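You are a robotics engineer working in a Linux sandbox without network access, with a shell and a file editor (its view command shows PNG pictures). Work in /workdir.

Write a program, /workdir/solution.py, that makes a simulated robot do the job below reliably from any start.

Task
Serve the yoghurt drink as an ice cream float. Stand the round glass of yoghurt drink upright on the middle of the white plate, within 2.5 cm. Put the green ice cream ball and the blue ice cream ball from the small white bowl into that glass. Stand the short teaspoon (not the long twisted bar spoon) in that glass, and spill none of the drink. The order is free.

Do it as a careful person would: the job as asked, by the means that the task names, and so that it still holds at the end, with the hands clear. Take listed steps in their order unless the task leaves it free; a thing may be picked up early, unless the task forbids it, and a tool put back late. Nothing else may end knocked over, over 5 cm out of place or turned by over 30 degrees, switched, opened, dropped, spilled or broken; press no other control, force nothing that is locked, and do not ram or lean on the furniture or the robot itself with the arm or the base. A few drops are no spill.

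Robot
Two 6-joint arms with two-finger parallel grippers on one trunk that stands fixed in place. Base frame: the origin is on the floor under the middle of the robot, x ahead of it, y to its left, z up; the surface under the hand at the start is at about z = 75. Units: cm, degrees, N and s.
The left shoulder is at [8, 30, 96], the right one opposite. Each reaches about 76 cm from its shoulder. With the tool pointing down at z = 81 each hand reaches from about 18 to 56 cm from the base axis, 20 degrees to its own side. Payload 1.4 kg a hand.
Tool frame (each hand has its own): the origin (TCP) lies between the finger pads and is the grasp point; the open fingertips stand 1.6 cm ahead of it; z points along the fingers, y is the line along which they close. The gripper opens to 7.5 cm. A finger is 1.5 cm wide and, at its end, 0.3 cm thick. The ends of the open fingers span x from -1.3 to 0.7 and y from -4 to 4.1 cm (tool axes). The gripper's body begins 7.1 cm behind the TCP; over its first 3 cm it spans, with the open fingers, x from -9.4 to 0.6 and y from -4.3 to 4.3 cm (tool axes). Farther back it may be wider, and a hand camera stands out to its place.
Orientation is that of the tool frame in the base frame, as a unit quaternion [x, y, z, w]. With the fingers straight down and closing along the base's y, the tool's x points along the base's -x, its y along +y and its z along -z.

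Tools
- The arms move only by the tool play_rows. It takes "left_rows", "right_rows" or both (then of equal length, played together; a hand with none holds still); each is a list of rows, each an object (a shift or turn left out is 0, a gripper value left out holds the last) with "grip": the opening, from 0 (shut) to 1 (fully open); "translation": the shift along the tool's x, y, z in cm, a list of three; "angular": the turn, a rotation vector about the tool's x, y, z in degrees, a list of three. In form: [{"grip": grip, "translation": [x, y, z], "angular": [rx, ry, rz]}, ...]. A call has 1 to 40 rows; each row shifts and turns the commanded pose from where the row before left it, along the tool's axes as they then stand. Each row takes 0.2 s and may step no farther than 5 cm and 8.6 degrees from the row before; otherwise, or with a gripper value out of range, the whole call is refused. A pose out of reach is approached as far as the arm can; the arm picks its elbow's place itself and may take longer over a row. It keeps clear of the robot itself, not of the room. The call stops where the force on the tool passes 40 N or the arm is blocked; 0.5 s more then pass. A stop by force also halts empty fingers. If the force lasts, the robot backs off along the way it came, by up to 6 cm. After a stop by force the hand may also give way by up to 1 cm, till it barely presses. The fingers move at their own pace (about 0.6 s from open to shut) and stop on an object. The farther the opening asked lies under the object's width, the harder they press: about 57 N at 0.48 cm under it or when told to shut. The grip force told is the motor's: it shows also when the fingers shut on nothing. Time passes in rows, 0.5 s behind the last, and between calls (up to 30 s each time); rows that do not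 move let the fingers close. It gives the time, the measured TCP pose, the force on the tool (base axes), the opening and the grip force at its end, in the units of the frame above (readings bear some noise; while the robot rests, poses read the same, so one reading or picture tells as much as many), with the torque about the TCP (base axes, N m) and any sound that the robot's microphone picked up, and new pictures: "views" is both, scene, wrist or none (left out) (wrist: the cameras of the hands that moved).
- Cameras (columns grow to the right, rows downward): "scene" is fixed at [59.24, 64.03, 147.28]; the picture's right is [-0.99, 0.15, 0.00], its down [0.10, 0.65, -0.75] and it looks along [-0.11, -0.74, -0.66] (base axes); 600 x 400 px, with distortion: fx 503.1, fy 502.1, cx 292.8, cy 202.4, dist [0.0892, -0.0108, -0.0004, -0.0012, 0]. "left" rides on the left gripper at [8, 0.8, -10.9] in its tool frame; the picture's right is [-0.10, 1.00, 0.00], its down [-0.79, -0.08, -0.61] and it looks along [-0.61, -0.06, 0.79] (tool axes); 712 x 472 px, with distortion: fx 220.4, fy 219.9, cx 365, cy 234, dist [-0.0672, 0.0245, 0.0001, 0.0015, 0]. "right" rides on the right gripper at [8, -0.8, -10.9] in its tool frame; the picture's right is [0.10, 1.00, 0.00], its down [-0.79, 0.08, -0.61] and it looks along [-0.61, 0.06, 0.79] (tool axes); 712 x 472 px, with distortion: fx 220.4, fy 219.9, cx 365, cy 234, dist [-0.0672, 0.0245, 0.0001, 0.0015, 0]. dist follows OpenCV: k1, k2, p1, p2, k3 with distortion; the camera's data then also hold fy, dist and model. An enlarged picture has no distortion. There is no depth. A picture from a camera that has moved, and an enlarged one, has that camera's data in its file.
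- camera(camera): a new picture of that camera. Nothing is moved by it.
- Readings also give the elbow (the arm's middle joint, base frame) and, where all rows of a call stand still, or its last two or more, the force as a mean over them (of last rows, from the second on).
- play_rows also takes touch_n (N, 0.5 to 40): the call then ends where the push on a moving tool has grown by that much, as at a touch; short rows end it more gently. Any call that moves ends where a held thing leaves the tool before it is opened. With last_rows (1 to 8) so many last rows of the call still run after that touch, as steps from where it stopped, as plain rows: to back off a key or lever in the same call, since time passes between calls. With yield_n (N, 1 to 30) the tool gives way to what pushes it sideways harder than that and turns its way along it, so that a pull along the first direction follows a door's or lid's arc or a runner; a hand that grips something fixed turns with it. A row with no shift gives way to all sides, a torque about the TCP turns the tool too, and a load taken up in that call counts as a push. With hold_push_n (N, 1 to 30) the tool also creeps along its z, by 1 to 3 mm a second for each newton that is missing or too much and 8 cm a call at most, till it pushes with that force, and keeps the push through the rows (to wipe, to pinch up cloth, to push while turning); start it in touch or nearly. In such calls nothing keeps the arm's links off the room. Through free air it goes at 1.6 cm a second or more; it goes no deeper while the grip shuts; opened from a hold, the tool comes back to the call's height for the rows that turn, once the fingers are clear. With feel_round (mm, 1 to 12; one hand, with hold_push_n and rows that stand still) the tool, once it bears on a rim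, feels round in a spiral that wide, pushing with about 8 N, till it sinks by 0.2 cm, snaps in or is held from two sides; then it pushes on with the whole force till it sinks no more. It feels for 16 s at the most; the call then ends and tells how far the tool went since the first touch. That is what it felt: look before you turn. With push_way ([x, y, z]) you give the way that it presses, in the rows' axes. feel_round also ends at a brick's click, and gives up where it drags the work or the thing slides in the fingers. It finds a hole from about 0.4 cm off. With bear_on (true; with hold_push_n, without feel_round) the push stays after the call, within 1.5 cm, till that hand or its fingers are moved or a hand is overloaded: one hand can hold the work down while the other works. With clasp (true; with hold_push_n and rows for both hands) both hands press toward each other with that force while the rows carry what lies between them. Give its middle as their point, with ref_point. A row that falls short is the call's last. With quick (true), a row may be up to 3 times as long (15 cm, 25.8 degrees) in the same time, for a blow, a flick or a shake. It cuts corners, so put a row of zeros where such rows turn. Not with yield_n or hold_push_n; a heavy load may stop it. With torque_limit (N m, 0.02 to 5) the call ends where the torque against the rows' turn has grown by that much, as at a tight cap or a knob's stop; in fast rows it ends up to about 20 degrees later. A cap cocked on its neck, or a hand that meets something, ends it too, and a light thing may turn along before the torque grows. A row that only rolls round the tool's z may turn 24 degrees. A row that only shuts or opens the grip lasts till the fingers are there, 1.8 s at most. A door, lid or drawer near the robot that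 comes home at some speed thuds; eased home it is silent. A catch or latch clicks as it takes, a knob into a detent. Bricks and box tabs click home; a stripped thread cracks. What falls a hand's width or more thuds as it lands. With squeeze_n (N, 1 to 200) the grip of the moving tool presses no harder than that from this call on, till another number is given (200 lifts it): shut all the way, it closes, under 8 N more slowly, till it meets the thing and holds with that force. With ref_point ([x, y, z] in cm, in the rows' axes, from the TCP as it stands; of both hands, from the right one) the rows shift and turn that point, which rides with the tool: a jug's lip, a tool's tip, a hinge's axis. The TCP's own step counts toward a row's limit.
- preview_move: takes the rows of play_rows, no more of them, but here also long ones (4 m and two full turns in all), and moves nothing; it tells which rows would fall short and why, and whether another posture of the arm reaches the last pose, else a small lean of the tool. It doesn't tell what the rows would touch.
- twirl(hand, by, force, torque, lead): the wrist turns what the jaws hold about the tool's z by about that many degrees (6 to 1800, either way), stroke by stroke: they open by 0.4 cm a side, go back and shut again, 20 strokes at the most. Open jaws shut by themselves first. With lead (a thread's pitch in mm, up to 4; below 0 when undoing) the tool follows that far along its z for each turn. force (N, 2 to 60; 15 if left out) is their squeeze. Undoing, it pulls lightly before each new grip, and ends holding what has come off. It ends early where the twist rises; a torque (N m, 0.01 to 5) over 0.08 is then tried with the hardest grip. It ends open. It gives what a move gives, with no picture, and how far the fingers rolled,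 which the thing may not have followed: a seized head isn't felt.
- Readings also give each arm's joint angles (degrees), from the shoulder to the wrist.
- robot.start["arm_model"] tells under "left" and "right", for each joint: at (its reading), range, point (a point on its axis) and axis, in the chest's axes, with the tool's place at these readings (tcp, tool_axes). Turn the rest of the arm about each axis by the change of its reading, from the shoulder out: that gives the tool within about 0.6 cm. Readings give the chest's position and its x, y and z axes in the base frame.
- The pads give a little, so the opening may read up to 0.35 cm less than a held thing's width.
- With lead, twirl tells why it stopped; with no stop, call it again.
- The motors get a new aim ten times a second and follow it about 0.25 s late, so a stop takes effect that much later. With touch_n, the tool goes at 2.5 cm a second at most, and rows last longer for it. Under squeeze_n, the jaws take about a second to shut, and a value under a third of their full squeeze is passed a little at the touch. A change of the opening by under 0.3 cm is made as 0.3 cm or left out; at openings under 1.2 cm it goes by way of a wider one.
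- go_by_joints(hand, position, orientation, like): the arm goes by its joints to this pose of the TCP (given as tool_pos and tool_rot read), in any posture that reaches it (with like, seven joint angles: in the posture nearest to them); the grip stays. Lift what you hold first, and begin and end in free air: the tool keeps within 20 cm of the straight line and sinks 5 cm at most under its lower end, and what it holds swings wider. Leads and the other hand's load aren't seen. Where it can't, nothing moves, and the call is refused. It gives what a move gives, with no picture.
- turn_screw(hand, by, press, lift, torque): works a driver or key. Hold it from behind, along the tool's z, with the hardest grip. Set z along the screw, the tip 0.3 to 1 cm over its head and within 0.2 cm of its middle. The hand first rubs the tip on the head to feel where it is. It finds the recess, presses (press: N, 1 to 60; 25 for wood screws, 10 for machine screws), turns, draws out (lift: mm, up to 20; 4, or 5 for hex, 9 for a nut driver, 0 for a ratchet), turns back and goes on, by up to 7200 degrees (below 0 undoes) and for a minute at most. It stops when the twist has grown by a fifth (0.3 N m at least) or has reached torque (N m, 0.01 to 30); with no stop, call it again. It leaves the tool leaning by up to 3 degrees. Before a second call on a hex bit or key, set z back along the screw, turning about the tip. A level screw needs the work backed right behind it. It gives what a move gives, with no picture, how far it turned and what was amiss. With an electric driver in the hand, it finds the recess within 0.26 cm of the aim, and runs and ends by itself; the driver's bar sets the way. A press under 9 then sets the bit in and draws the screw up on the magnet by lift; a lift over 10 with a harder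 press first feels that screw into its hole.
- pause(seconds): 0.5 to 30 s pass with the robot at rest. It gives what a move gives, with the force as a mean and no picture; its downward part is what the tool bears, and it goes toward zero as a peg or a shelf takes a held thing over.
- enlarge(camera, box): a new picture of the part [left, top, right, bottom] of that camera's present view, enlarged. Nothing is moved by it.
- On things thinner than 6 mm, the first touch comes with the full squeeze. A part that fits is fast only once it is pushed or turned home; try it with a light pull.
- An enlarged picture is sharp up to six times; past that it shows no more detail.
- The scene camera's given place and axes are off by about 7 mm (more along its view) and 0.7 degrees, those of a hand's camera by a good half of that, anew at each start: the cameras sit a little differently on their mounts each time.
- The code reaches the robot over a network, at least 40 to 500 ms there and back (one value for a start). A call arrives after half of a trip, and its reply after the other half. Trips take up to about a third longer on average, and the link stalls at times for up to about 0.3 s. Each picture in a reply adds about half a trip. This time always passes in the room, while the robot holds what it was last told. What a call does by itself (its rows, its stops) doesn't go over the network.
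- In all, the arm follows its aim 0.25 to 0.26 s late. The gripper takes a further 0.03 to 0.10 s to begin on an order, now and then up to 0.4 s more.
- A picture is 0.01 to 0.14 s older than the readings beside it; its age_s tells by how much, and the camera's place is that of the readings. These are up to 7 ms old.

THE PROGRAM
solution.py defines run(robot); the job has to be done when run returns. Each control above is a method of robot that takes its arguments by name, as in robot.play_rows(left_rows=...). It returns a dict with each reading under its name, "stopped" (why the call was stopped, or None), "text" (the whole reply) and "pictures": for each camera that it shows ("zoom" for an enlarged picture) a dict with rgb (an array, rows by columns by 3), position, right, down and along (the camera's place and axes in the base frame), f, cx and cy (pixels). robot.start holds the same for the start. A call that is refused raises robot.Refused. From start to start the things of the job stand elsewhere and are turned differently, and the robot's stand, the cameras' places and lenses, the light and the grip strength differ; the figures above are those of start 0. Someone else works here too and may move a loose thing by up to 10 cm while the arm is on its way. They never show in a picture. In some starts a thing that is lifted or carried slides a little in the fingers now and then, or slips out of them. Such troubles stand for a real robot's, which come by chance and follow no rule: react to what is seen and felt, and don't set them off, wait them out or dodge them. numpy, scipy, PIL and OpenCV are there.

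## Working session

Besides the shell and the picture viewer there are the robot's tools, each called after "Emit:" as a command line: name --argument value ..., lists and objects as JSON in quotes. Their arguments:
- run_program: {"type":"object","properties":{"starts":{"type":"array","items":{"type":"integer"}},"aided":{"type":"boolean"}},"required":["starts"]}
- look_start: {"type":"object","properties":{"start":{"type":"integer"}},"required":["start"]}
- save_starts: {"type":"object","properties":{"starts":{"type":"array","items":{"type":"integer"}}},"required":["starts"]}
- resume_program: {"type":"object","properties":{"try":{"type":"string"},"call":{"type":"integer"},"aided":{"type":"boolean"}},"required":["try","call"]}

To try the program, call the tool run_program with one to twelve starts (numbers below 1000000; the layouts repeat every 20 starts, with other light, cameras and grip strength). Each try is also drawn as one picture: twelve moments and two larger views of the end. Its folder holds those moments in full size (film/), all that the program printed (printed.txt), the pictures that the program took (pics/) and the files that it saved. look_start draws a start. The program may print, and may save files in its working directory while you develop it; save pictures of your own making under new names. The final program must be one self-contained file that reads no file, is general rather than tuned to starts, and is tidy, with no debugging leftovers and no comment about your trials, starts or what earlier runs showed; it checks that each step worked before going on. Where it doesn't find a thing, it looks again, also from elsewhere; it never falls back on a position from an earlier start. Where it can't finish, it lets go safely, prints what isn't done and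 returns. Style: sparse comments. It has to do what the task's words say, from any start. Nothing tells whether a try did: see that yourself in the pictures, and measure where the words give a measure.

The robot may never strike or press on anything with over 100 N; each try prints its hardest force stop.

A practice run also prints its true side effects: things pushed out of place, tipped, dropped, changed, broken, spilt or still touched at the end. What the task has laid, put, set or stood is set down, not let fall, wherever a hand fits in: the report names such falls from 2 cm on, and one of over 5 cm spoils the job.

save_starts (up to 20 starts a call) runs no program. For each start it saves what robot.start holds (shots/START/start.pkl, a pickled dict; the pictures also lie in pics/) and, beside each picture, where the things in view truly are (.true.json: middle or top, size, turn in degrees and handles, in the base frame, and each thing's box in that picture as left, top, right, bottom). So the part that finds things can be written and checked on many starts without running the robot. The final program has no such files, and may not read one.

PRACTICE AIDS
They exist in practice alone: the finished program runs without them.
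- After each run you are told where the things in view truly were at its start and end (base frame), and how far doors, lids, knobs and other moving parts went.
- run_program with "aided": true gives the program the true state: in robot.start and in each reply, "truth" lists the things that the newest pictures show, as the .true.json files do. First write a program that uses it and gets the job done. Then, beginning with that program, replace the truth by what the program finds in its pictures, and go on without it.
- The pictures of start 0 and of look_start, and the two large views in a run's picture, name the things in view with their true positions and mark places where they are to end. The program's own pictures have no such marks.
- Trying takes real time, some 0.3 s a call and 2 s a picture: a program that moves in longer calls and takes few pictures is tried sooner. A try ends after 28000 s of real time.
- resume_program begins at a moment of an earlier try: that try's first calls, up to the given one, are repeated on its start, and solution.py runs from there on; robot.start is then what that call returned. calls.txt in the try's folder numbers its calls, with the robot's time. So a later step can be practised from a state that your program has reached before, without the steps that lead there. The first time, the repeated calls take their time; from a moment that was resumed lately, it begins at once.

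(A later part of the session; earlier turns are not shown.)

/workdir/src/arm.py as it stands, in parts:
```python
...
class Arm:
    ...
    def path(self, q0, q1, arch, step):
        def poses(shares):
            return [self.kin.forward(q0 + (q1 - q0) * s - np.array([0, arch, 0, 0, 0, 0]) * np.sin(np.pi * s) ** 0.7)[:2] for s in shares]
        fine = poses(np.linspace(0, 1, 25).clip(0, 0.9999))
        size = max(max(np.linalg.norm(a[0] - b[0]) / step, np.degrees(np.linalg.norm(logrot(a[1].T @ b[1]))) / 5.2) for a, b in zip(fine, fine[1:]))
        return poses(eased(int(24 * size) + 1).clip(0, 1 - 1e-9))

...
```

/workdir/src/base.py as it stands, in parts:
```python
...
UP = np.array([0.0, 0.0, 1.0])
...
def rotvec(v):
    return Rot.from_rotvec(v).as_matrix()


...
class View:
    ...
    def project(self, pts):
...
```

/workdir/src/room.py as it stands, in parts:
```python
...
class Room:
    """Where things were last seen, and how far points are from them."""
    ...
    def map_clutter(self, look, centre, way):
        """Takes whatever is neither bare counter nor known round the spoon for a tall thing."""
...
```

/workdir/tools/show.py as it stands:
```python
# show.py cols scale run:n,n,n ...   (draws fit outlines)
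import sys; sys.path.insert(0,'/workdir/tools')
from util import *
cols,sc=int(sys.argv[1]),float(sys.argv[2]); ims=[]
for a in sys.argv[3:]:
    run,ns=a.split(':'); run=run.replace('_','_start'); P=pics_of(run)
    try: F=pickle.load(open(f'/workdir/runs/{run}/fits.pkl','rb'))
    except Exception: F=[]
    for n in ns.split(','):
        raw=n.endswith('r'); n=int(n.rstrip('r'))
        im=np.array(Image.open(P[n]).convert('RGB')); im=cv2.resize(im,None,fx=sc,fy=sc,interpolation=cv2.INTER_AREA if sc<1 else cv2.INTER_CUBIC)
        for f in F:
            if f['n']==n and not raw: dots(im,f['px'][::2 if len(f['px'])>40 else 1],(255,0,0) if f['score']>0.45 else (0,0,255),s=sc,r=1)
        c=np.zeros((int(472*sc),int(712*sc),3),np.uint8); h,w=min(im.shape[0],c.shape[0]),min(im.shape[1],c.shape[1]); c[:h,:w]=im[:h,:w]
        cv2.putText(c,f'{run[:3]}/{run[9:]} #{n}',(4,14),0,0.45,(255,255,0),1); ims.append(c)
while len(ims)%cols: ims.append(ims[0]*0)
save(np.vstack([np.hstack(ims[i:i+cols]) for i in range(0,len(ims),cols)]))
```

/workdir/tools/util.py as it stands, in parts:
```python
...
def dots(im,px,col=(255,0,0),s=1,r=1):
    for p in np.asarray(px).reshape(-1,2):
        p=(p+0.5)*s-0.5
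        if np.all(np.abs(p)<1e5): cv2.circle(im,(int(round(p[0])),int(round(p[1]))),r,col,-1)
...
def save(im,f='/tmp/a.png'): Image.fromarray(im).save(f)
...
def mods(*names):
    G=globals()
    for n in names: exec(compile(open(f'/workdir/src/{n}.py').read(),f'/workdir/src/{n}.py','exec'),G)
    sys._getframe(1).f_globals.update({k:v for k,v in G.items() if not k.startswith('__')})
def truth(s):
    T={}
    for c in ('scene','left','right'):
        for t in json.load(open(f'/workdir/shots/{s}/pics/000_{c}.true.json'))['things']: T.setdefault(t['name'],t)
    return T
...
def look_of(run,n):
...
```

View /tmp/a.png

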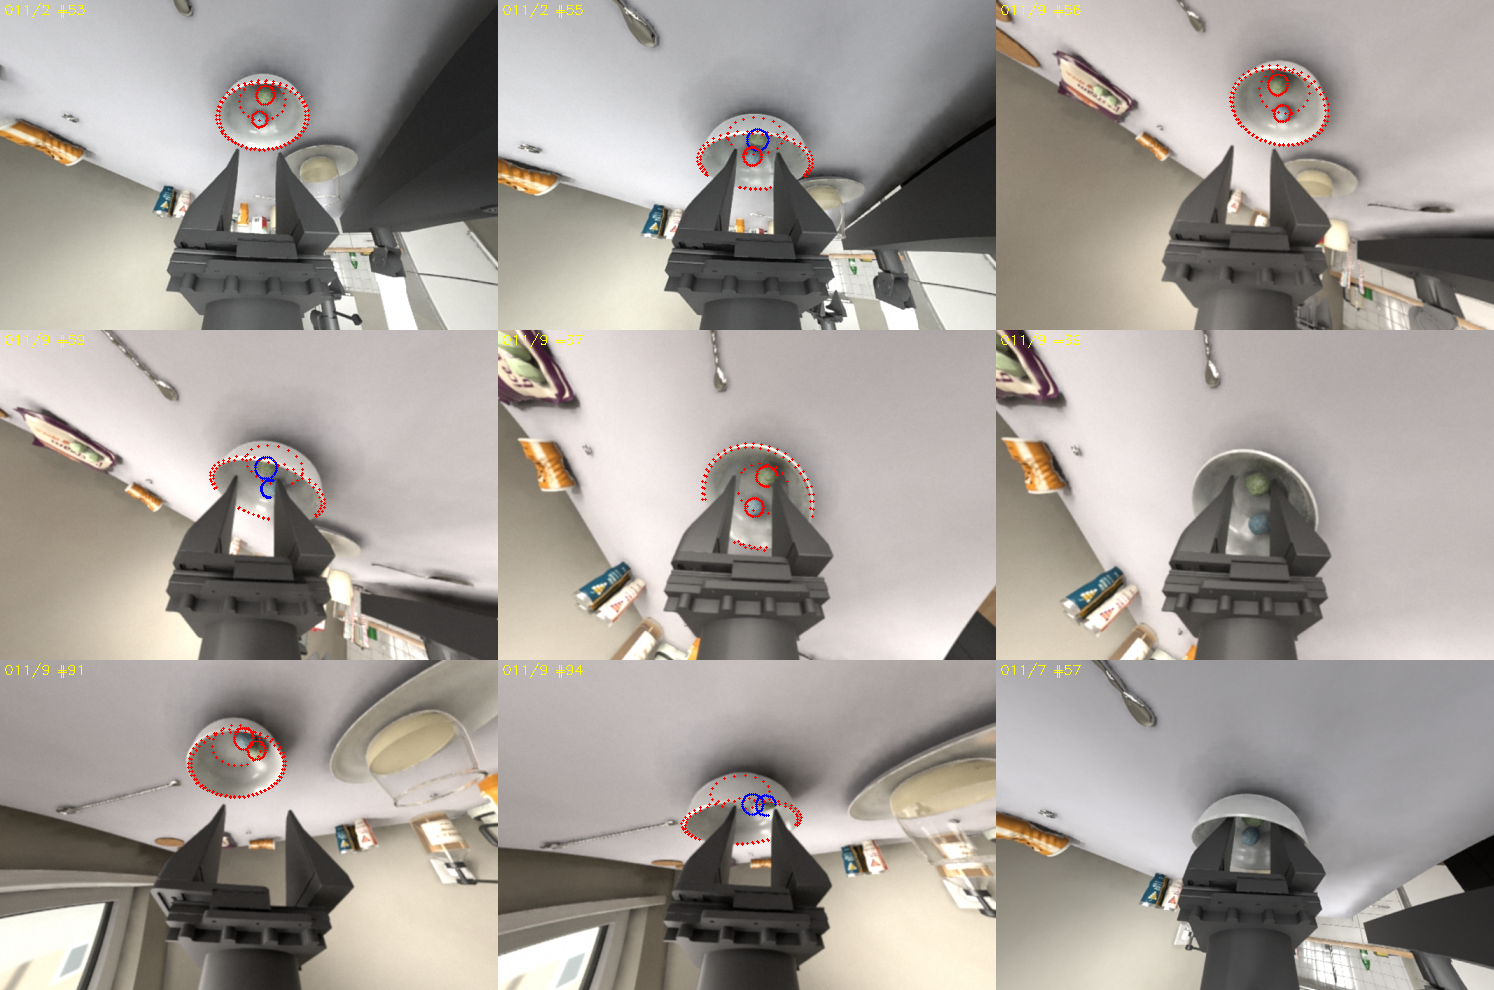

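```bash
cd /workdir && echo === 7; awk '/spoon plan/{f=1} f' runs/011_start7/moves.txt | cut -c1-420 | head -14; echo === 4;  grep -B22 -A16 'set down' runs/011_start4/moves.txt | cut -c1-170 | head -70; echo === 6; awk '/133 228s/{f=1} f' runs/011_start6/moves.txt | cut -c1-170 | head -28; echo === 15; awk '/166 273s/{f=1} f' runs/011_start15/moves.txt | cut -c1-170 | head -32; grep 'off the middle' runs/011_start15/moves.txt
```

```text
=== 7
[99 158s] spoon plan right z [ 0.35  0.15 -0.92] slant 5
    . 100 l n=5 p=[ 31.65  19.94 102.34] lag=[-0.12 -0.07 -0.26] [0.  0.7 0.3] F=[-1.5, -0.3, -2.6] w=7.5 0.1  
    . 101 l n=14 p=[ 23.87  51.21 102.49] lag=[ 0.09  0.03 -0.11] [-0.2  0.2 -0.5] F=[2.5, 1.1, 0.4] w=7.5 0.1  
    . 102 r n=21 p=[ 20.65  -6.69 102.54] lag=[-0.19 -0.02 -0.06] [ 0.2  0.  -0.1] F=[-1.2, -3.0, -3.0] w=7.5 0.0  
    . 103 r n=14 p=[43.28 14.59 87.29] lag=[-0.09  0.11  0.77] [ 0.8 -0.1  0.1] F=[1.5, 1.7, 0.5] w=3.3 0.0  
[104 175s] fit spoon [43.77 15.35 75.  ] -62 score 0.59 d=[0.07 1.75 0.  ] 0 tcp [43.12 14.74 87.28]
    . 105 r n=9 p=[42.35 15.79 83.86] lag=[ 0.58 -2.01  4.6 ] [ 0.7 -0.1  4.8] F=[-1.4, -4.1, -0.2] w=3.3 0.0  ["right hand out of reach, approached as far as the arm can: row 5 (row 5: the arm can't take that pose from this posture; short by 1.2 cm and 1.0 degrees)"]
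[106 178s] trouble the right arm fell short
    . 107 r n=5 p=[42.34 15.71 84.74] lag=[-0.01 -0.08 -3.26] [ 0.1 -0.1 -0.1] F=[-2.5, -4.0, 2.2] w=3.3 0.0  ["right hand out of reach, approached as far as the arm can: row 2 (row 2: the arm can't take that pose from this posture; short by 0.8 cm and 0.0 degrees)"]
    . 109 r n=14 p=[ 20.08  -6.1  102.01] lag=[-0.07  0.15 -0.59] [-0.9 -0.1  0.2] F=[3.2, 4.8, 2.2] w=3.3 0.2  
    . 110 r n=22 p=[ 23.15 -51.13 102.69] lag=[-0.6   0.04  0.09] [-0.5  0.3 -0.1] F=[-1.0, 4.1, -3.8] w=3.3 0.0  
    . 111 l n=14 p=[ 32.04  20.05 102.58] lag=[ 0.27  0.04 -0.02] [0.  0.2 0.6] F=[4.8, -2.1, 2.0] w=7.5 0.0  
    . 112 l n=5 p=[40.53 16.65 91.95] lag=[0.05 0.02 0.32] [-0.3 -0.8  0.3] F=[-2.0, 0.9, 0.6] w=7.5 0.0  
[113 194s] fit spoon [45.9 12.1 75. ] 306 score 0.67 d=[ 2.2 -1.5  0. ] 7 tcp [40.58 16.66 91.93]
=== 4
    . 19 r n=6 p=[69.99 -5.6  84.46] lag=[ 0.26 -0.11  0.7 ] [ 0.2 -0.4  0. ] F=[-2.0, -0.7, 2.4] w=7.2 33.9  
[20 31s] fit glass [70.24 -5.57 76.36] tilt [-2.2  2.6] score 0.67  d=[0.04 0.33 1.36] tcp [69.96 -5.6  84.39]
[21 31s] fit glass [70.25 -5.58 76.35] tilt [-2.3  2.7] score 0.67  d=[0.05 0.32 1.35] tcp [69.96 -5.6  84.39]
[21 31s] held [5.82 0.11 5.56] [-0.75 -0.02 -0.67]
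    . 22 r n=6 p=[69.09 -5.88 84.67] lag=[-0.17 -0.23 -1.59] [-0.3  1.1 -0.1] F=[16.4, 6.9, -2.2] w=7.2 33.7  
    . 23 r n=6 p=[68.77 -6.07 86.86] lag=[-0.92 -0.53 -1.9 ] [-1.1  3.3 -0.1] F=[-15.8, -7.2, -4.0] w=7.2 34.0  
    . 24 r n=3 p=[69.55 -5.8  87.79] lag=[-0.89 -0.56 -1.71] [-1.   3.2 -0.1] F=[-11.3, -4.0, -2.8] w=7.2 33.3  
    . 25 r n=8 p=[61.22 -5.86 86.74] lag=[-0.71 -0.74 -2.57] [-1.6  4.1 -0.7] F=[9.1, 3.8, -3.2] w=7.2 33.4  
[26 39s] fit glass [61.74 -5.69 78.61] tilt [-1.9  2. ] score 0.65  d=[-0.06  0.41  1.41] tcp [61.23 -5.81 86.73]
[26 39s] held [5.68 0.06 5.83] [-0.74 -0.02 -0.67]
    . 27 r n=3 p=[60.52 -6.04 87.33] lag=[-0.95 -0.72 -2.92] [-1.9  4.2 -0.4] F=[8.8, 3.3, -4.2] w=7.2 33.7  
    . 28 r n=7 p=[52.25 -5.75 88.39] lag=[-0.88 -0.67 -2.2 ] [-2.   3.9 -0.3] F=[4.9, 1.6, -3.1] w=7.07 32.2  
[29 44s] fit glass [52.55 -5.64 79.94] tilt [-2.5  3.1] score 0.66  d=[-0.15  0.56  1.44] tcp [52.19 -5.79 88.31]
[29 44s] held [5.89 0.03 5.96] [-0.73 -0.01 -0.68]
    . 30 r n=7 p=[44.11 -5.56 87.53] lag=[-0.75 -0.7  -2.  ] [-2.3  3.5 -0.2] F=[6.0, 3.4, -4.3] w=7.07 32.2  
[31 46s] fit glass [44.27 -5.54 79.06] tilt [-3.7  3.3] score 0.61  d=[-0.23  0.66  1.36] tcp [44.06 -5.62 87.43]
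[31 46s] held [5.85 0.05 5.99] [-0.72 -0.01 -0.7 ]
[31 46s] fit plate [44.25 -4.97 76.06] tilt [-2.3  3.1] score 0.72  d=[-0.15  1.03  1.06] tcp [44.06 -5.62 87.43]
    . 32 r n=2 p=[43.61 -5.57 87.7 ] lag=[-0.58 -0.66 -1.83] [-1.5  2.6  0.1] F=[0.5, 0.6, -4.4] w=7.07 32.2  
    . 33 r n=2 p=[43.32 -5.63 87.4 ] lag=[-0.77 -0.69 -1.73] [-1.8  2.9  0.1] F=[5.4, 3.3, -2.4] w=7.07 32.7  
    . 34 r n=2 p=[43.41 -5.59 87.44] lag=[-0.75 -0.67 -1.29] [-1.6  2.6  0. ] F=[-0.5, -0.3, -1.2] w=7.07 32.2  
    . 35 r n=2 p=[43.48 -5.51 87.45] lag=[-0.69 -0.58 -0.88] [-1.2  2.2  0.1] F=[2.5, 1.7, 0.6] w=7.07 32.2  
[35 52s] set down True [0.04 0.1  2.42]
[35 52s] trouble it did not come to stand
[36 52s] fit glass [43.75 -5.42 78.93] tilt [-3.2  2.5] score 0.59  d=[-0.15  0.68  1.33] tcp [43.44 -5.57 87.31]
[36 52s] held [5.88 0.05 5.98] [-0.73 -0.01 -0.68]
[36 52s] fit plate [44.23 -4.96 75.94] tilt [-2.3  3. ] score 0.71  d=[-0.17  1.04  0.94] tcp [43.44 -5.57 87.31]
    . 37 r n=1 p=[43.18 -5.7  87.12] lag=[-0.88 -0.7  -1.21] [-1.4  2.5  0.1] F=[-3.1, -2.4, -2.0] w=7.07 32.4  
    . 38 r n=2 p=[43.14 -5.73 86.62] lag=[-1.03 -0.81 -1.31] [-1.7  3.1  0. ] F=[-3.3, -2.8, 0.1] w=7.07 32.6  
    . 39 r n=2 p=[43.19 -5.6  86.16] lag=[-1.12 -0.77 -1.37] [-1.7  3.   0.1] F=[-2.3, -2.0, -1.1] w=7.07 32.2  
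    . 40 r n=2 p=[43.37 -5.57 85.81] lag=[-1.04 -0.76 -1.32] [-1.7  3.   0. ] F=[-3.4, -2.8, 0.4] w=7.07 32.6  
    . 41 r n=2 p=[43.43 -5.44 85.54] lag=[-0.98 -0.62 -1.19] [-1.6  2.8  0.2] F=[-0.6, -1.0, 0.4] w=7.07 33.1  
    . 42 r n=2 p=[43.63 -5.38 85.5 ] lag=[-0.74 -0.48 -0.83] [-1.2  2.3  0. ] F=[0.0, -1.4, 0.8] w=7.07 32.3  
    . 43 r n=2 p=[43.5  -5.49 85.16] lag=[-0.71 -0.48 -0.77] [-1.2  2.3  0. ] F=[-0.4, 0.3, 0.0] w=7.07 32.7  
    . 44 r n=2 p=[43.66 -5.39 85.16] lag=[-0.47 -0.33 -0.37] [-0.9  1.6  0.1] F=[-0.3, -0.6, 1.4] w=7.07 32.8  
    . 45 r n=2 p=[43.72 -5.42 85.12] lag=[-0.24 -0.25 -0.01] [-0.3  1.   0. ] F=[2.4, 1.7, 1.5] w=7.06 32.5  
[45 62s] set down True [0.35 0.15 0.2 ]
    . 46 r n=4 p=[43.8  -5.28 85.26] lag=[-0.16 -0.11  0.13] [0.  0.3 0. ] F=[0.7, 0.8, 0.6] w=7.5 0.1  
    . 47 r n=5 p=[43.38 -5.62 87.31] lag=[ 0.26  0.1  -0.32] [0.3 0.1 0. ] F=[3.5, 2.0, -1.4] w=7.5 0.1  
    . 48 r n=4 p=[40.91 -7.13 92.47] lag=[ 0.3   0.23 -0.16] [ 0.2 -0.1 -0. ] F=[2.3, 1.7, -0.5] w=7.5 0.0  
    . 49 r n=7 p=[40.1  -7.75 92.82] lag=[ 0.03 -0.06  0.02] [ 0.6 -0.4 -0.4] F=[-3.6, -1.9, -2.5] w=7.5 0.1  
[50 68s] fit glass [43.93 -5.18 76.25] tilt [-2.6  1.7] score 0.63  d=[-0.17  0.72  0.65] tcp [40.1  -7.82 92.79]
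[50 68s] afloat [0.0, 0.0] handle 0.78 ['glass']
[50 68s] fit plate [44.37 -5.25 75.26] tilt [-0.2  0.2] score 0.72  d=[-0.03  0.75  0.26] tcp [40.1  -7.82 92.79]
[50 68s] off the middle [-0.44  0.08  0.99]
    . 51 r n=8 p=[ 30.73 -26.26  89.37] lag=[ 0.09 -0.03 -0.3 ] [-0.   0.3  0.2] F=[6.3, 0.9, 0.4] w=7.5 0.1  
[52 71s] fit bowl [ 34.24 -23.65  75.66] tilt [-0.4  0.6] score 0.57  d=[0.24 0.35 0.66] tcp [ 30.7  -26.31  89.35]
[52 71s] fit green [ 33.45 -25.65  77.37] tilt [0. 0.] score 0.83 0.74 d=[0.45 0.35 0.67] tcp [ 30.7  -26.31  89.35]
[52 71s] fit blue [ 35.37 -21.7   77.36] tilt [0. 0.] score 0.8 0.81 d=[0.37 0.3  0.66] tcp [ 30.7  -26.31  89.35]
[52 71s] ball grasp right 0.27 z [ 0.12  0.32 -0.94] x [-0.34 -0.88 -0.34]
    . 53 r n=12 p=[ 33.01 -25.99  88.03] lag=[-0.3   0.03 -0.16] [-0.1  0.1 -0.3] F=[-3.5, 1.3, -0.3] w=3.56 0.1  
[54 76s] fit bowl [ 34.28 -23.82  75.53] tilt [0.3 1.1] score 0.6  d=[0.28 0.18 0.53] tcp [ 32.99 -26.08  87.96]
[54 76s] fit green [ 33.45 -25.67  77.22] tilt [0. 0.] score 0.77 0.77 d=[0.45 0.33 0.52] tcp [ 32.99 -26.08  87.96]
=== 6
[133 228s] fit glass [25.56  2.79 76.71] tilt [4.6 0.2] score 0.67  d=[-0.24 -0.11  1.11] tcp [26.07 -0.6  93.28]
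[133 228s]    TRUE spoon [26.2, -0.1, 88.3] yaw 97.0 tilt 75 [81.4, 95.2]
    . 134 l n=3 p=[25.89 -0.21 92.51] lag=[ 0.01 -0.01  0.25] [ 0.2  0.1 -0. ] F=[-0.1, -0.9, 2.3] w=0.7 38.5  
    . 135 l n=3 p=[25.94  0.07 91.95] lag=[0.05 0.01 0.29] [ 0.3 -0.1  0.2] F=[-1.7, -0.2, 2.3] w=0.7 38.7  
    . 136 l n=3 p=[25.88  0.13 91.44] lag=[ 0.01 -0.01  0.38] [ 0.3 -0.1  0.2] F=[-1.4, 0.2, 2.1] w=0.7 39.2  
    . 137 l n=3 p=[26.    0.2  90.77] lag=[0.11 0.01 0.31] [ 0.3 -0.2  0.1] F=[-1.6, -0.6, 1.3] w=0.7 39.1  
    . 138 l n=3 p=[25.91  0.21 90.17] lag=[0.07 0.01 0.31] [ 0.1 -0.2  0.2] F=[-0.9, 1.0, 2.3] w=0.7 38.8  
    . 139 l n=3 p=[25.88  0.19 89.56] lag=[ 0.04 -0.01  0.3 ] [ 0.3 -0.2  0.1] F=[1.6, -1.9, 1.4] w=0.7 38.6  
    . 140 l n=3 p=[25.93  0.21 88.93] lag=[ 0.07 -0.    0.27] [ 0.2 -0.1  0.2] F=[0.0, 0.8, 1.1] w=0.7 38.6  
    . 141 l n=3 p=[25.92  0.21 88.37] lag=[ 0.07 -0.    0.31] [ 0.2 -0.1  0.2] F=[-0.6, 1.1, 1.3] w=0.7 38.7  
    . 142 l n=3 p=[25.99  0.2  87.85] lag=[ 0.14 -0.01  0.39] [ 0.2 -0.3  0.1] F=[-0.6, -1.1, 1.8] w=0.7 38.9  
    . 143 l n=3 p=[26.07  0.05 87.49] lag=[ 0.27 -0.17  0.63] [-0.3 -0.7  0. ] F=[-0.1, 0.7, 4.3] w=0.7 38.3  
    . 144 l n=3 p=[26.16 -0.14 87.32] lag=[ 0.45 -0.46  1.06] [-1.1 -1.1 -0.2] F=[-1.0, 0.1, 3.7] w=0.7 38.3  
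    . 145 l n=3 p=[26.17 -0.17 86.92] lag=[ 0.61 -0.7   1.26] [-1.8 -1.5 -0.2] F=[-0.6, 0.6, 4.4] w=0.7 38.4  
    . 146 l n=3 p=[26.19 -0.34 86.88] lag=[ 0.79 -1.1   1.82] [-2.9 -2.1 -0.4] F=[-0.2, -2.2, 4.1] w=0.7 39.1  
    . 147 l n=3 p=[26.23 -0.52 86.78] lag=[ 0.99 -1.61  2.32] [-4.3 -2.8 -0.8] F=[-1.2, 0.7, 6.2] w=0.7 38.2  
[147 246s] spoon in True [0.23 0.06 0.05]
[148 246s] fit glass [25.65  1.92 76.51] tilt [-1.6 -0.6] score 0.53  d=[-0.15 -0.38  1.21] tcp [26.29 -0.56 86.79]
[148 246s] fit glass [25.62  1.47 76.49] tilt [-3.3 -0.9] score 0.55  d=[-0.18 -0.83  1.19] tcp [26.29 -0.56 86.79]
[148 246s]    TRUE spoon [26.6, 0.7, 82.5] yaw 91.0 tilt 62 [75.9, 89.0]
    . 149 l n=4 p=[26.35 -0.24 86.41] lag=[ 1.11 -1.33  1.95] [-3.7 -3.1 -0.6] F=[-1.2, 0.5, 4.8] w=3.04 0.5  
    . 150 l n=10 p=[24.84  6.94 88.49] lag=[ 0.23 -0.12  0.03] [ 0.1 -0.   0.1] F=[1.7, -2.6, -1.7] w=3.01 0.0  
    . 151 l n=6 p=[24.63  7.09 93.54] lag=[ 0.02  0.03 -0.43] [ 0.3  0.4 -0.1] F=[0.7, -0.5, -2.1] w=3.01 0.1  
    . 152 l n=10 p=[22.93  5.65 93.59] lag=[0.12 0.08 0.09] [-0.3  0.1 -0.3] F=[-2.7, 4.3, -2.9] w=7.49 0.0  
[153 256s] fit glass [23.64  4.12 75.79] tilt [4.6 0.6] score 0.67  d=[-0.36 -0.28  0.19] tcp [22.98  5.67 93.62]
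[153 256s] afloat [0.85, 0.82] handle 1.0 ['blue', 'glass', 'green', 'spoon']
[153 256s] fit plate [25.33  3.05 75.26] tilt [-0.3 -0.8] score 0.68  d=[-0.37 -0.05  0.26] tcp [22.98  5.67 93.62]
[153 256s] off the middle [-1.69  1.07  0.53]
=== 15
[166 273s] fit glass [37.3   4.   76.63] tilt [4.4 2.1] score 0.68  d=[-0.5  -0.2   1.03] tcp [39.52  1.71 93.27]
[166 273s]    TRUE spoon [39.4, 2.2, 89.0] yaw 159.0 tilt 97 [81.9, 96.0]
    . 167 l n=3 p=[39.12  1.99 92.39] lag=[0.06 0.07 0.03] [ 0.3 -0.   0.1] F=[1.8, -1.6, 1.5] w=0.18 32.6  
    . 168 l n=3 p=[39.    2.02 91.97] lag=[ 0.1  -0.    0.21] [ 0.1 -0.2  0.1] F=[0.7, -0.2, 1.4] w=0.18 32.4  
    . 169 l n=3 p=[38.87  2.18 91.41] lag=[0.06 0.07 0.25] [-0.1 -0.3  0.1] F=[-1.9, 1.0, 1.5] w=0.18 32.0  
    . 170 l n=3 p=[38.92  2.13 90.82] lag=[0.11 0.02 0.26] [-0.1 -0.3  0.1] F=[-0.3, -0.5, 3.5] w=0.18 32.0  
    . 171 l n=3 p=[38.92  2.18 90.27] lag=[0.15 0.05 0.31] [-0.1 -0.3  0.1] F=[0.1, -0.3, 1.2] w=0.18 32.0  
    . 172 l n=3 p=[38.89  2.21 89.67] lag=[0.16 0.09 0.31] [-0.1 -0.3  0.1] F=[0.3, -0.2, 3.7] w=0.18 32.1  
    . 173 l n=3 p=[38.88  2.11 89.03] lag=[0.17 0.01 0.27] [-0.  -0.2 -0. ] F=[0.1, -0.3, 1.7] w=0.18 31.8  
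    . 174 l n=3 p=[38.79  2.19 88.37] lag=[0.09 0.06 0.21] [-0.  -0.2 -0. ] F=[0.6, 0.1, 1.9] w=0.18 32.5  
    . 175 l n=3 p=[38.85  2.1  87.83] lag=[ 0.11 -0.02  0.27] [-0.1 -0.3  0. ] F=[0.5, 0.9, 1.8] w=0.18 32.0  
    . 176 l n=3 p=[38.85  2.17 87.24] lag=[0.11 0.01 0.28] [ 0.  -0.3  0.2] F=[-3.3, 3.4, 2.6] w=0.18 32.5  
    . 177 l n=3 p=[38.96  2.11 86.88] lag=[ 0.22 -0.05  0.52] [-0.2 -0.5  0.1] F=[-1.2, 0.4, 4.4] w=0.18 32.8  
    . 178 l n=3 p=[39.25  1.86 86.97] lag=[ 0.57 -0.34  1.21] [-1.1 -1.5  0.1] F=[-1.2, 0.7, 4.8] w=0.18 32.6  
    . 179 l n=3 p=[39.42  1.67 87.  ] lag=[ 0.98 -0.71  1.84] [-2.2 -2.7  0.1] F=[-1.2, 0.7, 6.6] w=0.18 32.2  
[179 291s] spoon in True [-0.06  0.    0.3 ]
[180 291s] fit glass [37.62  3.64 76.92] tilt [4.2 0.7] score 0.5  d=[-0.48 -0.26  1.62] tcp [39.45  1.69 87.07]
[180 291s] fit glass [37.85  3.13 76.5 ] tilt [-0.6 -1.8] score 0.58  d=[-0.25 -0.77  1.2 ] tcp [39.45  1.69 87.07]
[180 291s]    TRUE spoon [39.6, 2.0, 82.8] yaw 162.0 tilt 97 [75.7, 89.9]
    . 181 l n=4 p=[39.32  1.76 86.63] lag=[ 0.88 -0.62  1.47] [-1.9 -2.4  0. ] F=[-0.9, -0.5, 3.7] w=2.48 0.1  
    . 182 l n=10 p=[34.21  6.03 89.14] lag=[ 0.44 -0.11 -0.02] [-0.2 -0.5 -0. ] F=[5.3, -3.0, -2.1] w=2.48 0.1  
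    . 183 l n=5 p=[33.79  6.34 93.4 ] lag=[ 0.02  0.2  -0.62] [ 0.5  0.5 -0. ] F=[0.7, 1.3, -2.4] w=2.48 0.2  
    . 184 l n=7 p=[34.03  6.35 93.54] lag=[-0.02  0.01  0.04] [-0.2 -0.4  0.2] F=[-5.0, 3.7, -2.2] w=7.46 0.1  
[185 301s] fit glass [35.96  5.07 75.75] tilt [2.7 2.3] score 0.58  d=[-0.24 -0.23  0.15] tcp [34.04  6.33 93.58]
[185 301s] afloat [0.88, 0.35] handle 1.0 ['blue', 'glass', 'green', 'spoon']
[185 301s] fit plate [37.46  4.24 75.13] tilt [ 0.3 -1.2] score 0.81  d=[-0.14 -0.06  0.13] tcp [34.04  6.33 93.58]
[185 301s] off the middle [-1.51  0.83  0.62]
    . 186 l n=4 p=[28.14 11.53 93.45] lag=[ 0.04 -0.09 -0.05] [0.4 0.5 0.2] F=[3.5, -3.1, 2.4] w=7.46 0.0  
[187 304s] fit glass [36.1   5.35 76.23] tilt [2.8 0.9] score 0.74  d=[-0.1   0.05  0.63] tcp [28.16 11.53 93.5 ]
[187 304s] afloat [0.7, 0.47] handle 1.0 ['blue', 'glass', 'green', 'spoon']
[187 304s] fit plate [37.8   4.3  75.39] tilt [ 0.3 -0.9] score 0.79  d=[0.2  0.   0.39] tcp [28.16 11.53 93.5 ]
[187 304s] off the middle [-1.71  1.05  0.84]
[49 77s] off the middle [ 0.1  -0.14  0.5 ]
[77 126s] off the middle [-0.02 -0.17  0.86]
[99 162s] off the middle [ 0.01 -0.16  0.93]
[185 301s] off the middle [-1.51  0.83  0.62]
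[187 304s] off the middle [-1.71  1.05  0.84]
```

```bash
cd /workdir && grep -h afloat runs/011_start{0,1,9,15,16,4,6}/moves.txt | grep spoon; python3 tools/show.py 3 0.7 011_1:169r,171r,114r 011_0:151r 011_9:184r 011_15:185r 011_16:220r 011_4:158r 011_6:153r
```

```text
[151 264s] afloat [0.95, 0.63] handle 1.0 ['blue', 'glass', 'green', 'spoon']
[169 269s] afloat [0.82, 0.24] handle 1.0 ['blue', 'glass', 'green', 'spoon']
[171 272s] afloat [0.94, 0.17] handle 1.0 ['blue', 'glass', 'green', 'spoon']
[184 313s] afloat [0.0, 0.0] handle 0.85 ['glass', 'spoon']
[185 301s] afloat [0.88, 0.35] handle 1.0 ['blue', 'glass', 'green', 'spoon']
[187 304s] afloat [0.7, 0.47] handle 1.0 ['blue', 'glass', 'green', 'spoon']
[220 334s] afloat [0.6, 0.74] handle 1.0 ['blue', 'glass', 'green', 'spoon']
[158 234s] afloat [0.6, 0.53] handle 1.0 ['blue', 'glass', 'green', 'spoon']
[153 256s] afloat [0.85, 0.82] handle 1.0 ['blue', 'glass', 'green', 'spoon']
[155 259s] afloat [0.73, 0.67] handle 1.0 ['blue', 'glass', 'green', 'spoon']
[190 306s] afloat [0.68, 0.46] handle 1.0 ['blue', 'glass', 'green', 'spoon']
```

View /tmp/a.png

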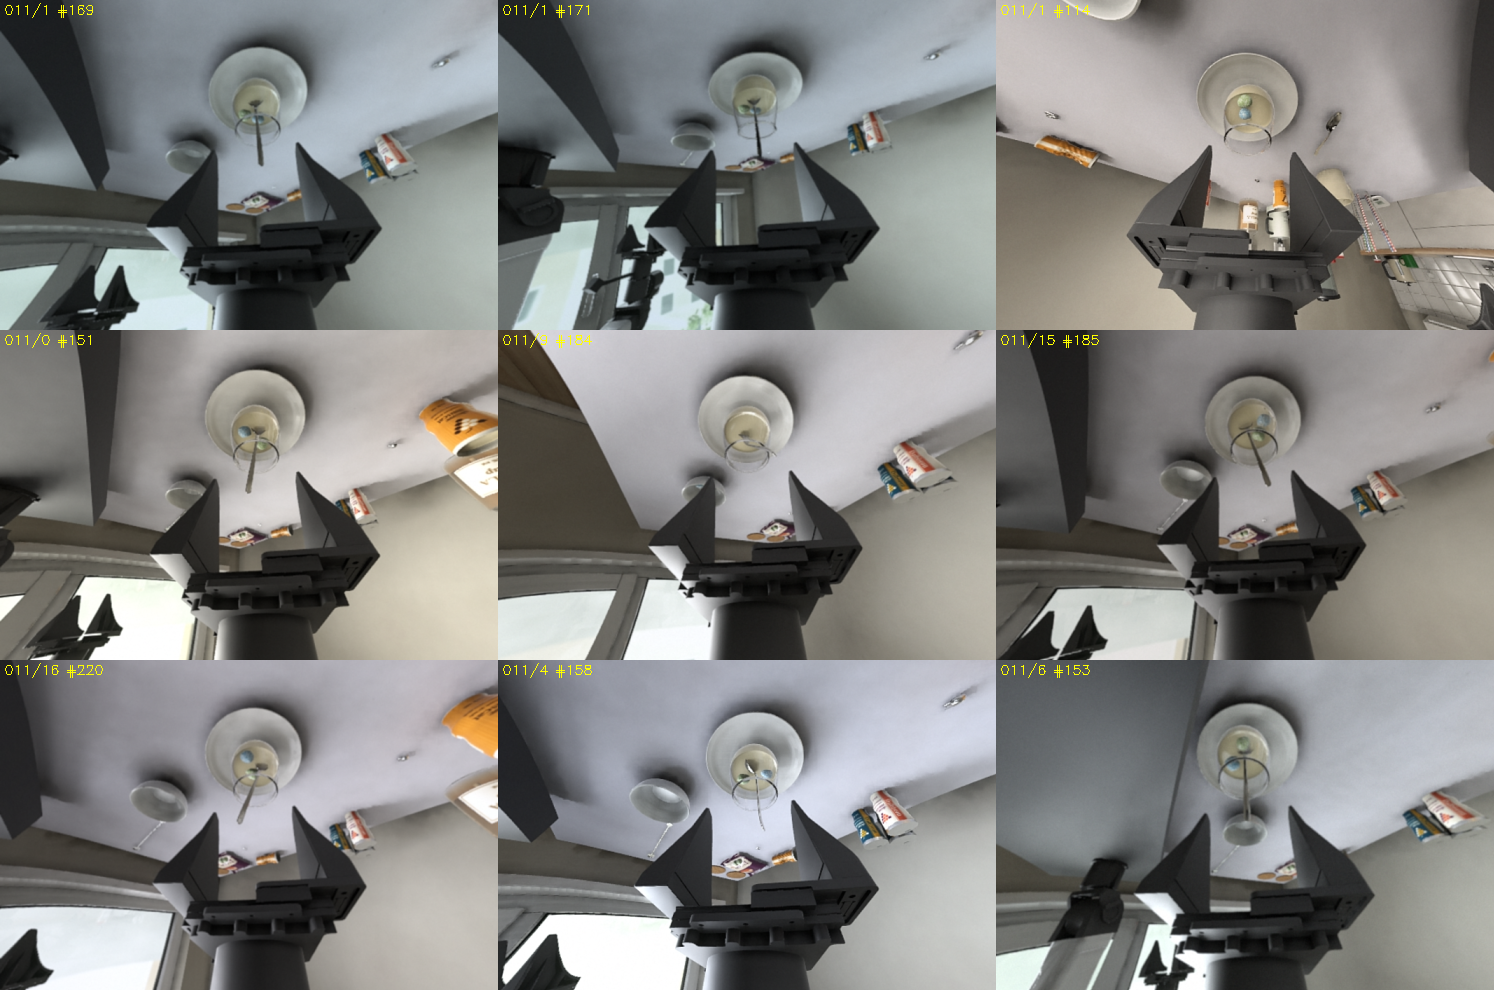

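```bash
cd /workdir && cat > /tmp/t15.py <<'EOF'
import sys; sys.path.insert(0,'/workdir/tools')
from util import *
mods('base','find','fit','see','arm','room')
ims=[]
for run,n in [('011_3',101),('011_3',135),('011_3',181),('011_0',102),('011_16',103),('011_15',105)]:
    L,F=look_of(run,n); f=F[0]
    r=Room(); T=f['truth']
    for k in ('plate','bowl','glass'): r.at[k]=np.r_[T[k]['centre'][:2],75.]
    r.map_clutter(L,f['foot'],rotvec(np.radians(f['heading'])*UP)[:,0])
    im=L.rgb.copy()
    if r.clutter:
        plan,d=r.clutter
        i,j=np.nonzero(d==0); dots(im,L.project(np.c_[plan.x[i],plan.y[j],75+0*i])[::7],(255,0,0),r=0)
    ims.append(im)
save(cv2.resize(np.vstack([np.hstack(ims[:3]),np.hstack(ims[3:])]),None,fx=0.85,fy=0.85,interpolation=cv2.INTER_AREA))
T=truth(3)
for k,v in T.items(): print(k,{a:b for a,b in v.items() if a not in('name','box')})
EOF
python3 /tmp/t15.py
```

```text
round glass {'centre': [75.2, -5.9, 79.6], 'size': [8.1, 8.0, 9.2], 'yaw': -90.0, 'tilt': 0, 'foot_top_z': [75.0, 84.2]}
side plate {'centre': [37.0, -3.1, 76.0], 'size': [17.0, 16.7, 2.0], 'yaw': -155.0, 'tilt': 0, 'foot_top_z': [75.0, 77.0]}
green ice cream ball {'centre': [38.0, -26.0, 76.7], 'size': [2.4, 2.4, 2.4], 'yaw': -90.0, 'tilt': 0, 'foot_top_z': [75.5, 77.9]}
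blue ice cream ball {'centre': [40.0, -22.0, 76.7], 'size': [2.4, 2.4, 2.4], 'yaw': -90.0, 'tilt': 0, 'foot_top_z': [75.5, 77.9]}
teaspoon {'centre': [33.9, 23.6, 75.7], 'size': [14.0, 2.9, 1.4], 'yaw': -167.0, 'tilt': 0, 'foot_top_z': [75.0, 76.4], 'handles': [[35.8, 24.0, 75.7]]}
glass {'top': [75.2, -5.9, 75.4], 'size': [4.8, 4.8], 'yaw': -90.0}
small bowl {'centre': [39.0, -24.0, 77.3], 'size': [11.6, 11.6, 4.7], 'yaw': -90.0, 'tilt': 0, 'foot_top_z': [75.0, 79.7]}
mug {'centre': [47.0, 34.5, 79.7], 'size': [11.6, 7.8, 9.5], 'yaw': 110.0, 'tilt': 0, 'foot_top_z': [75.0, 84.5], 'handles': [[45.2, 39.5, 80.5]]}
opened yoghurt bottle {'centre': [61.5, 25.0, 79.9], 'size': [4.6, 4.6, 9.7], 'yaw': 80.0, 'tilt': 0, 'foot_top_z': [75.0, 84.7]}
```

View /tmp/a.png

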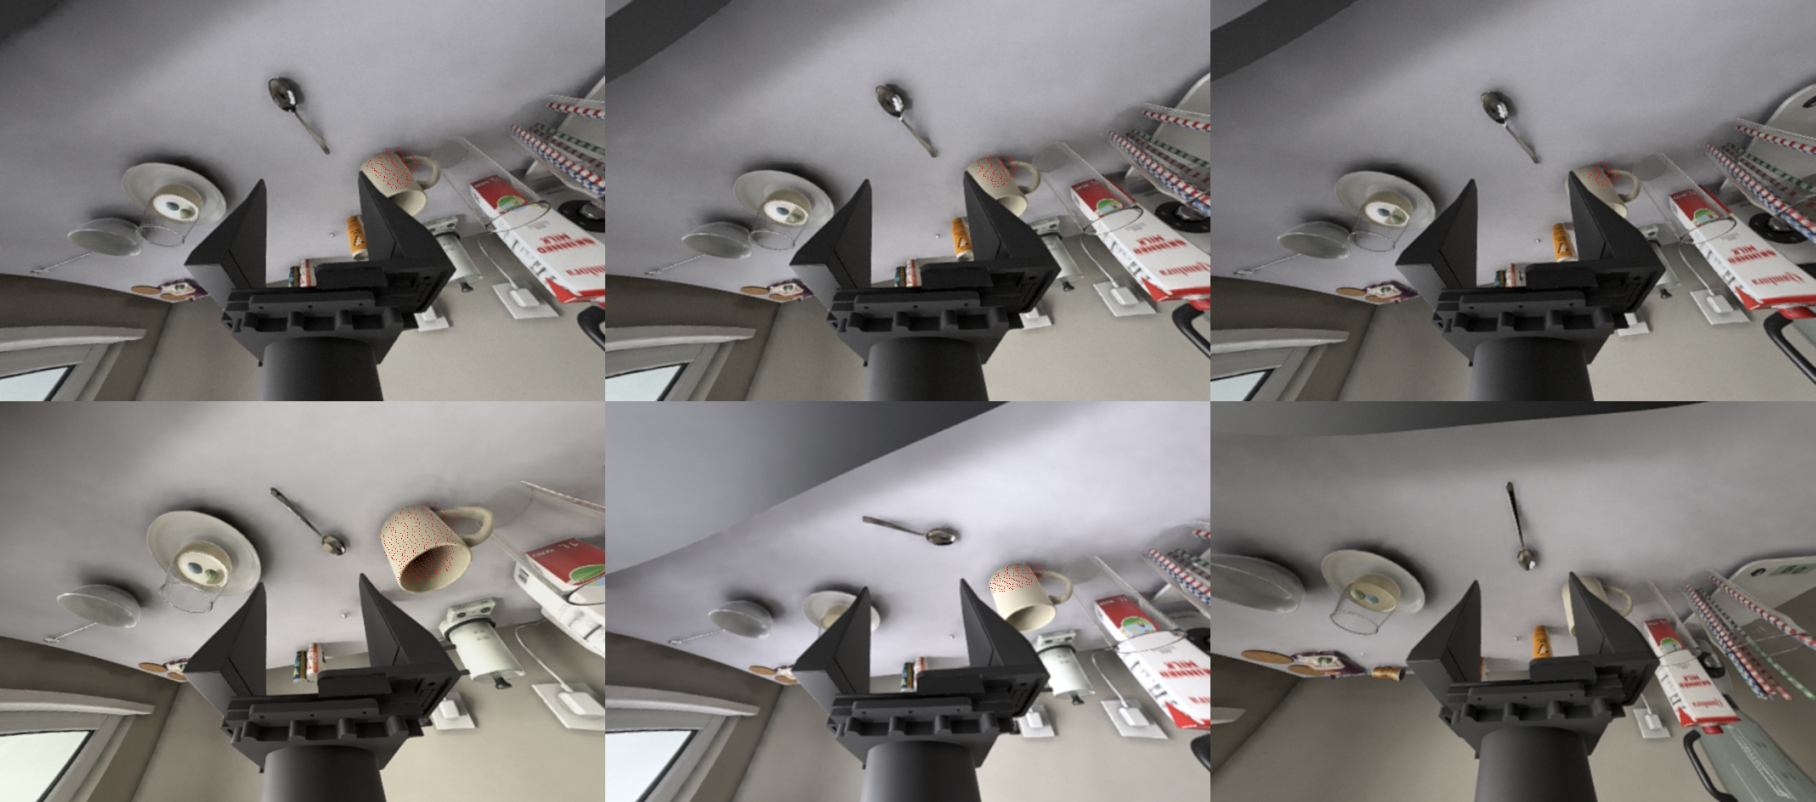

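View /workdir/shots/3/pics/000_scene.png

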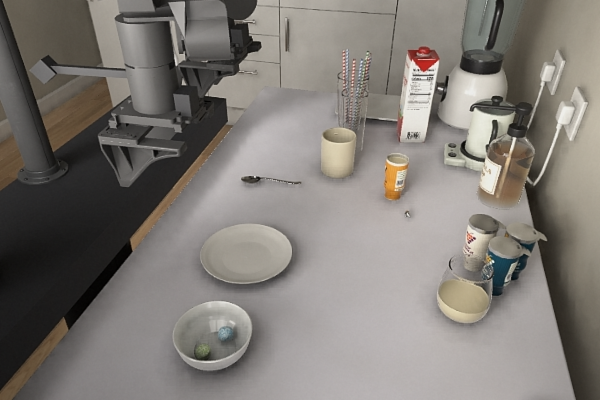

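```bash
cd /workdir && cp src/job.py src/job_v2.py.bak && cp src/arm.py src/arm_v2.py.bak && cp src/room.py src/room_v2.py.bak && sed -n 140,149p runs/011_start11/calls.txt | cut -c1-200; cat > solution.py <<'EOF'
import numpy as np
from scipy.spatial.transform import Rotation as Rot
S = 30
def run(robot):
    r = robot.start
    R = Rot.from_quat(r['left_tool_rot']).as_matrix()
    def show(r, tag):
        t = [t for t in r.get('truth', []) if t['name'] == 'teaspoon']
        print(tag, r['left_tool_pos'], r['left_gripper_width'], r['left_finger_force'], r['stopped'], [(x['centre'], x['yaw'], x['tilt'], x['foot_top_z']) for x in t])
    def move(d, n, tag, **k):
        r = robot.play_rows(left_rows=[{'translation': (R.T @ np.array(d) / n).tolist()}] * n, **k)
        show(r, tag)
        return r
    show(robot.play_rows(left_rows=[{'grip': 0}] + [{}] * 5, squeeze_n=S), 'shut')
    for i in range(6):
        move([0, 0, 2.2], 3, 'up', views='wrist')
EOF
```

```text
140 223.1 s play_rows
141 224.1 s play_rows
142 225.1 s play_rows
143 226.1 s play_rows
144 226.1 s camera
145 229.0 s play_rows
146 229.1 s camera
147 232.2 s play_rows
148 233.7 s pause
149 234.9 s play_rows
```

Emit:
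resume_program --try "011_start11" --call 144 --aided true

```text
start 11: the program ran to its end; ended at 237 s after 7 calls; force stops 0; side effects: none; picture: runs/012_start11/film.png
truly, at the start (base frame, cm): round glass middle [70.2, -10.9, 79.6], turned -90.0 degrees; side plate middle [34.0, -10.0, 76.0], turned -90.0 degrees; green ice cream ball middle [33.0, -31.0, 76.7], turned -90.0 degrees; blue ice cream ball middle [35.0, -27.0, 76.7], turned -90.0 degrees; teaspoon middle [21.8, -1.6, 75.7], turned -85.0 degrees; glass top [70.2, -10.9, 75.4], turned -90.0 degrees; small bowl middle [34.0, -29.0, 77.3], turned -90.0 degrees; mug middle [42.0, 29.5, 79.7], turned 110.0 degrees; paper straw middle [42.3, 48.1, 85.8], turned -84.0 degrees; tall glass middle [44.0, 40.0, 82.5], turned -90.0 degrees; paper straw middle [43.5, 48.5, 85.8], turned -50.0 degrees; paper straw middle [44.3, 49.1, 85.8], turned -37.0 degrees; paper straw middle [44.7, 49.8, 85.8], turned -26.0 degrees; paper straw middle [39.5, 53.0, 85.8], turned 145.0 degrees; paper straw middle [45.0, 50.7, 85.8], turned -14.0 degrees; paper straw middle [40.2, 53.6, 85.8], turned 134.0 degrees
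truly, at the end (base frame, cm): round glass middle [33.5, -9.7, 80.2], turned -63.0 degrees; side plate middle [34.0, -10.0, 76.0], turned -90.0 degrees; green ice cream ball middle [33.7, -11.4, 78.6], turned -149.0 degrees; teaspoon middle [23.9, 8.6, 75.8], turned -114.0 degrees; glass top [33.5, -9.7, 76.0], turned -63.0 degrees; mug middle [42.0, 29.5, 79.7], turned 110.0 degrees; bar spoon middle [38.0, -55.0, 75.4], turned -90.0 degrees; opened yoghurt bottle middle [56.5, 20.0, 79.9], turned 80.0 degrees; small bowl middle [34.0, -29.0, 77.3], turned -90.0 degrees; crumpled foil lid middle [60.1, 13.2, 75.3], turned -38.0 degrees; tall glass middle [44.0, 40.0, 82.5], turned -90.0 degrees
shut [27.15, 7.22, 76.75] 0.7 45.0 None [([26.5, 3.6, 75.7], -105.0, 13, [74.6, 76.8])]
up [26.65, 7.5, 77.79] 0.7 45.3 None [([25.9, 3.9, 76.6], -105.0, 15, [75.4, 77.9])]
up [26.7, 7.43, 80.0] 0.7 45.0 None [([25.9, 3.8, 78.8], -105.0, 15, [77.5, 80.1])]
up [26.72, 7.4, 82.11] 0.7 44.6 None [([25.9, 3.8, 80.9], -105.0, 15, [79.6, 82.2])]
up [26.68, 7.46, 84.32] 0.08 0.1 stopped in row 3 (left hand): the held thing left the tool; the commanded pose is now the measured one [([23.9, 8.6, 75.8], -114.0, 176, [74.7, 76.9])]
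up [26.38, 7.58, 86.08] 0.08 0.0 None [([23.9, 8.6, 75.8], -114.0, 176, [74.7, 76.9])]
up [26.49, 7.5, 88.28] 0.08 0.1 None [([23.9, 8.6, 75.8], -114.0, 176, [74.7, 76.9])]
```

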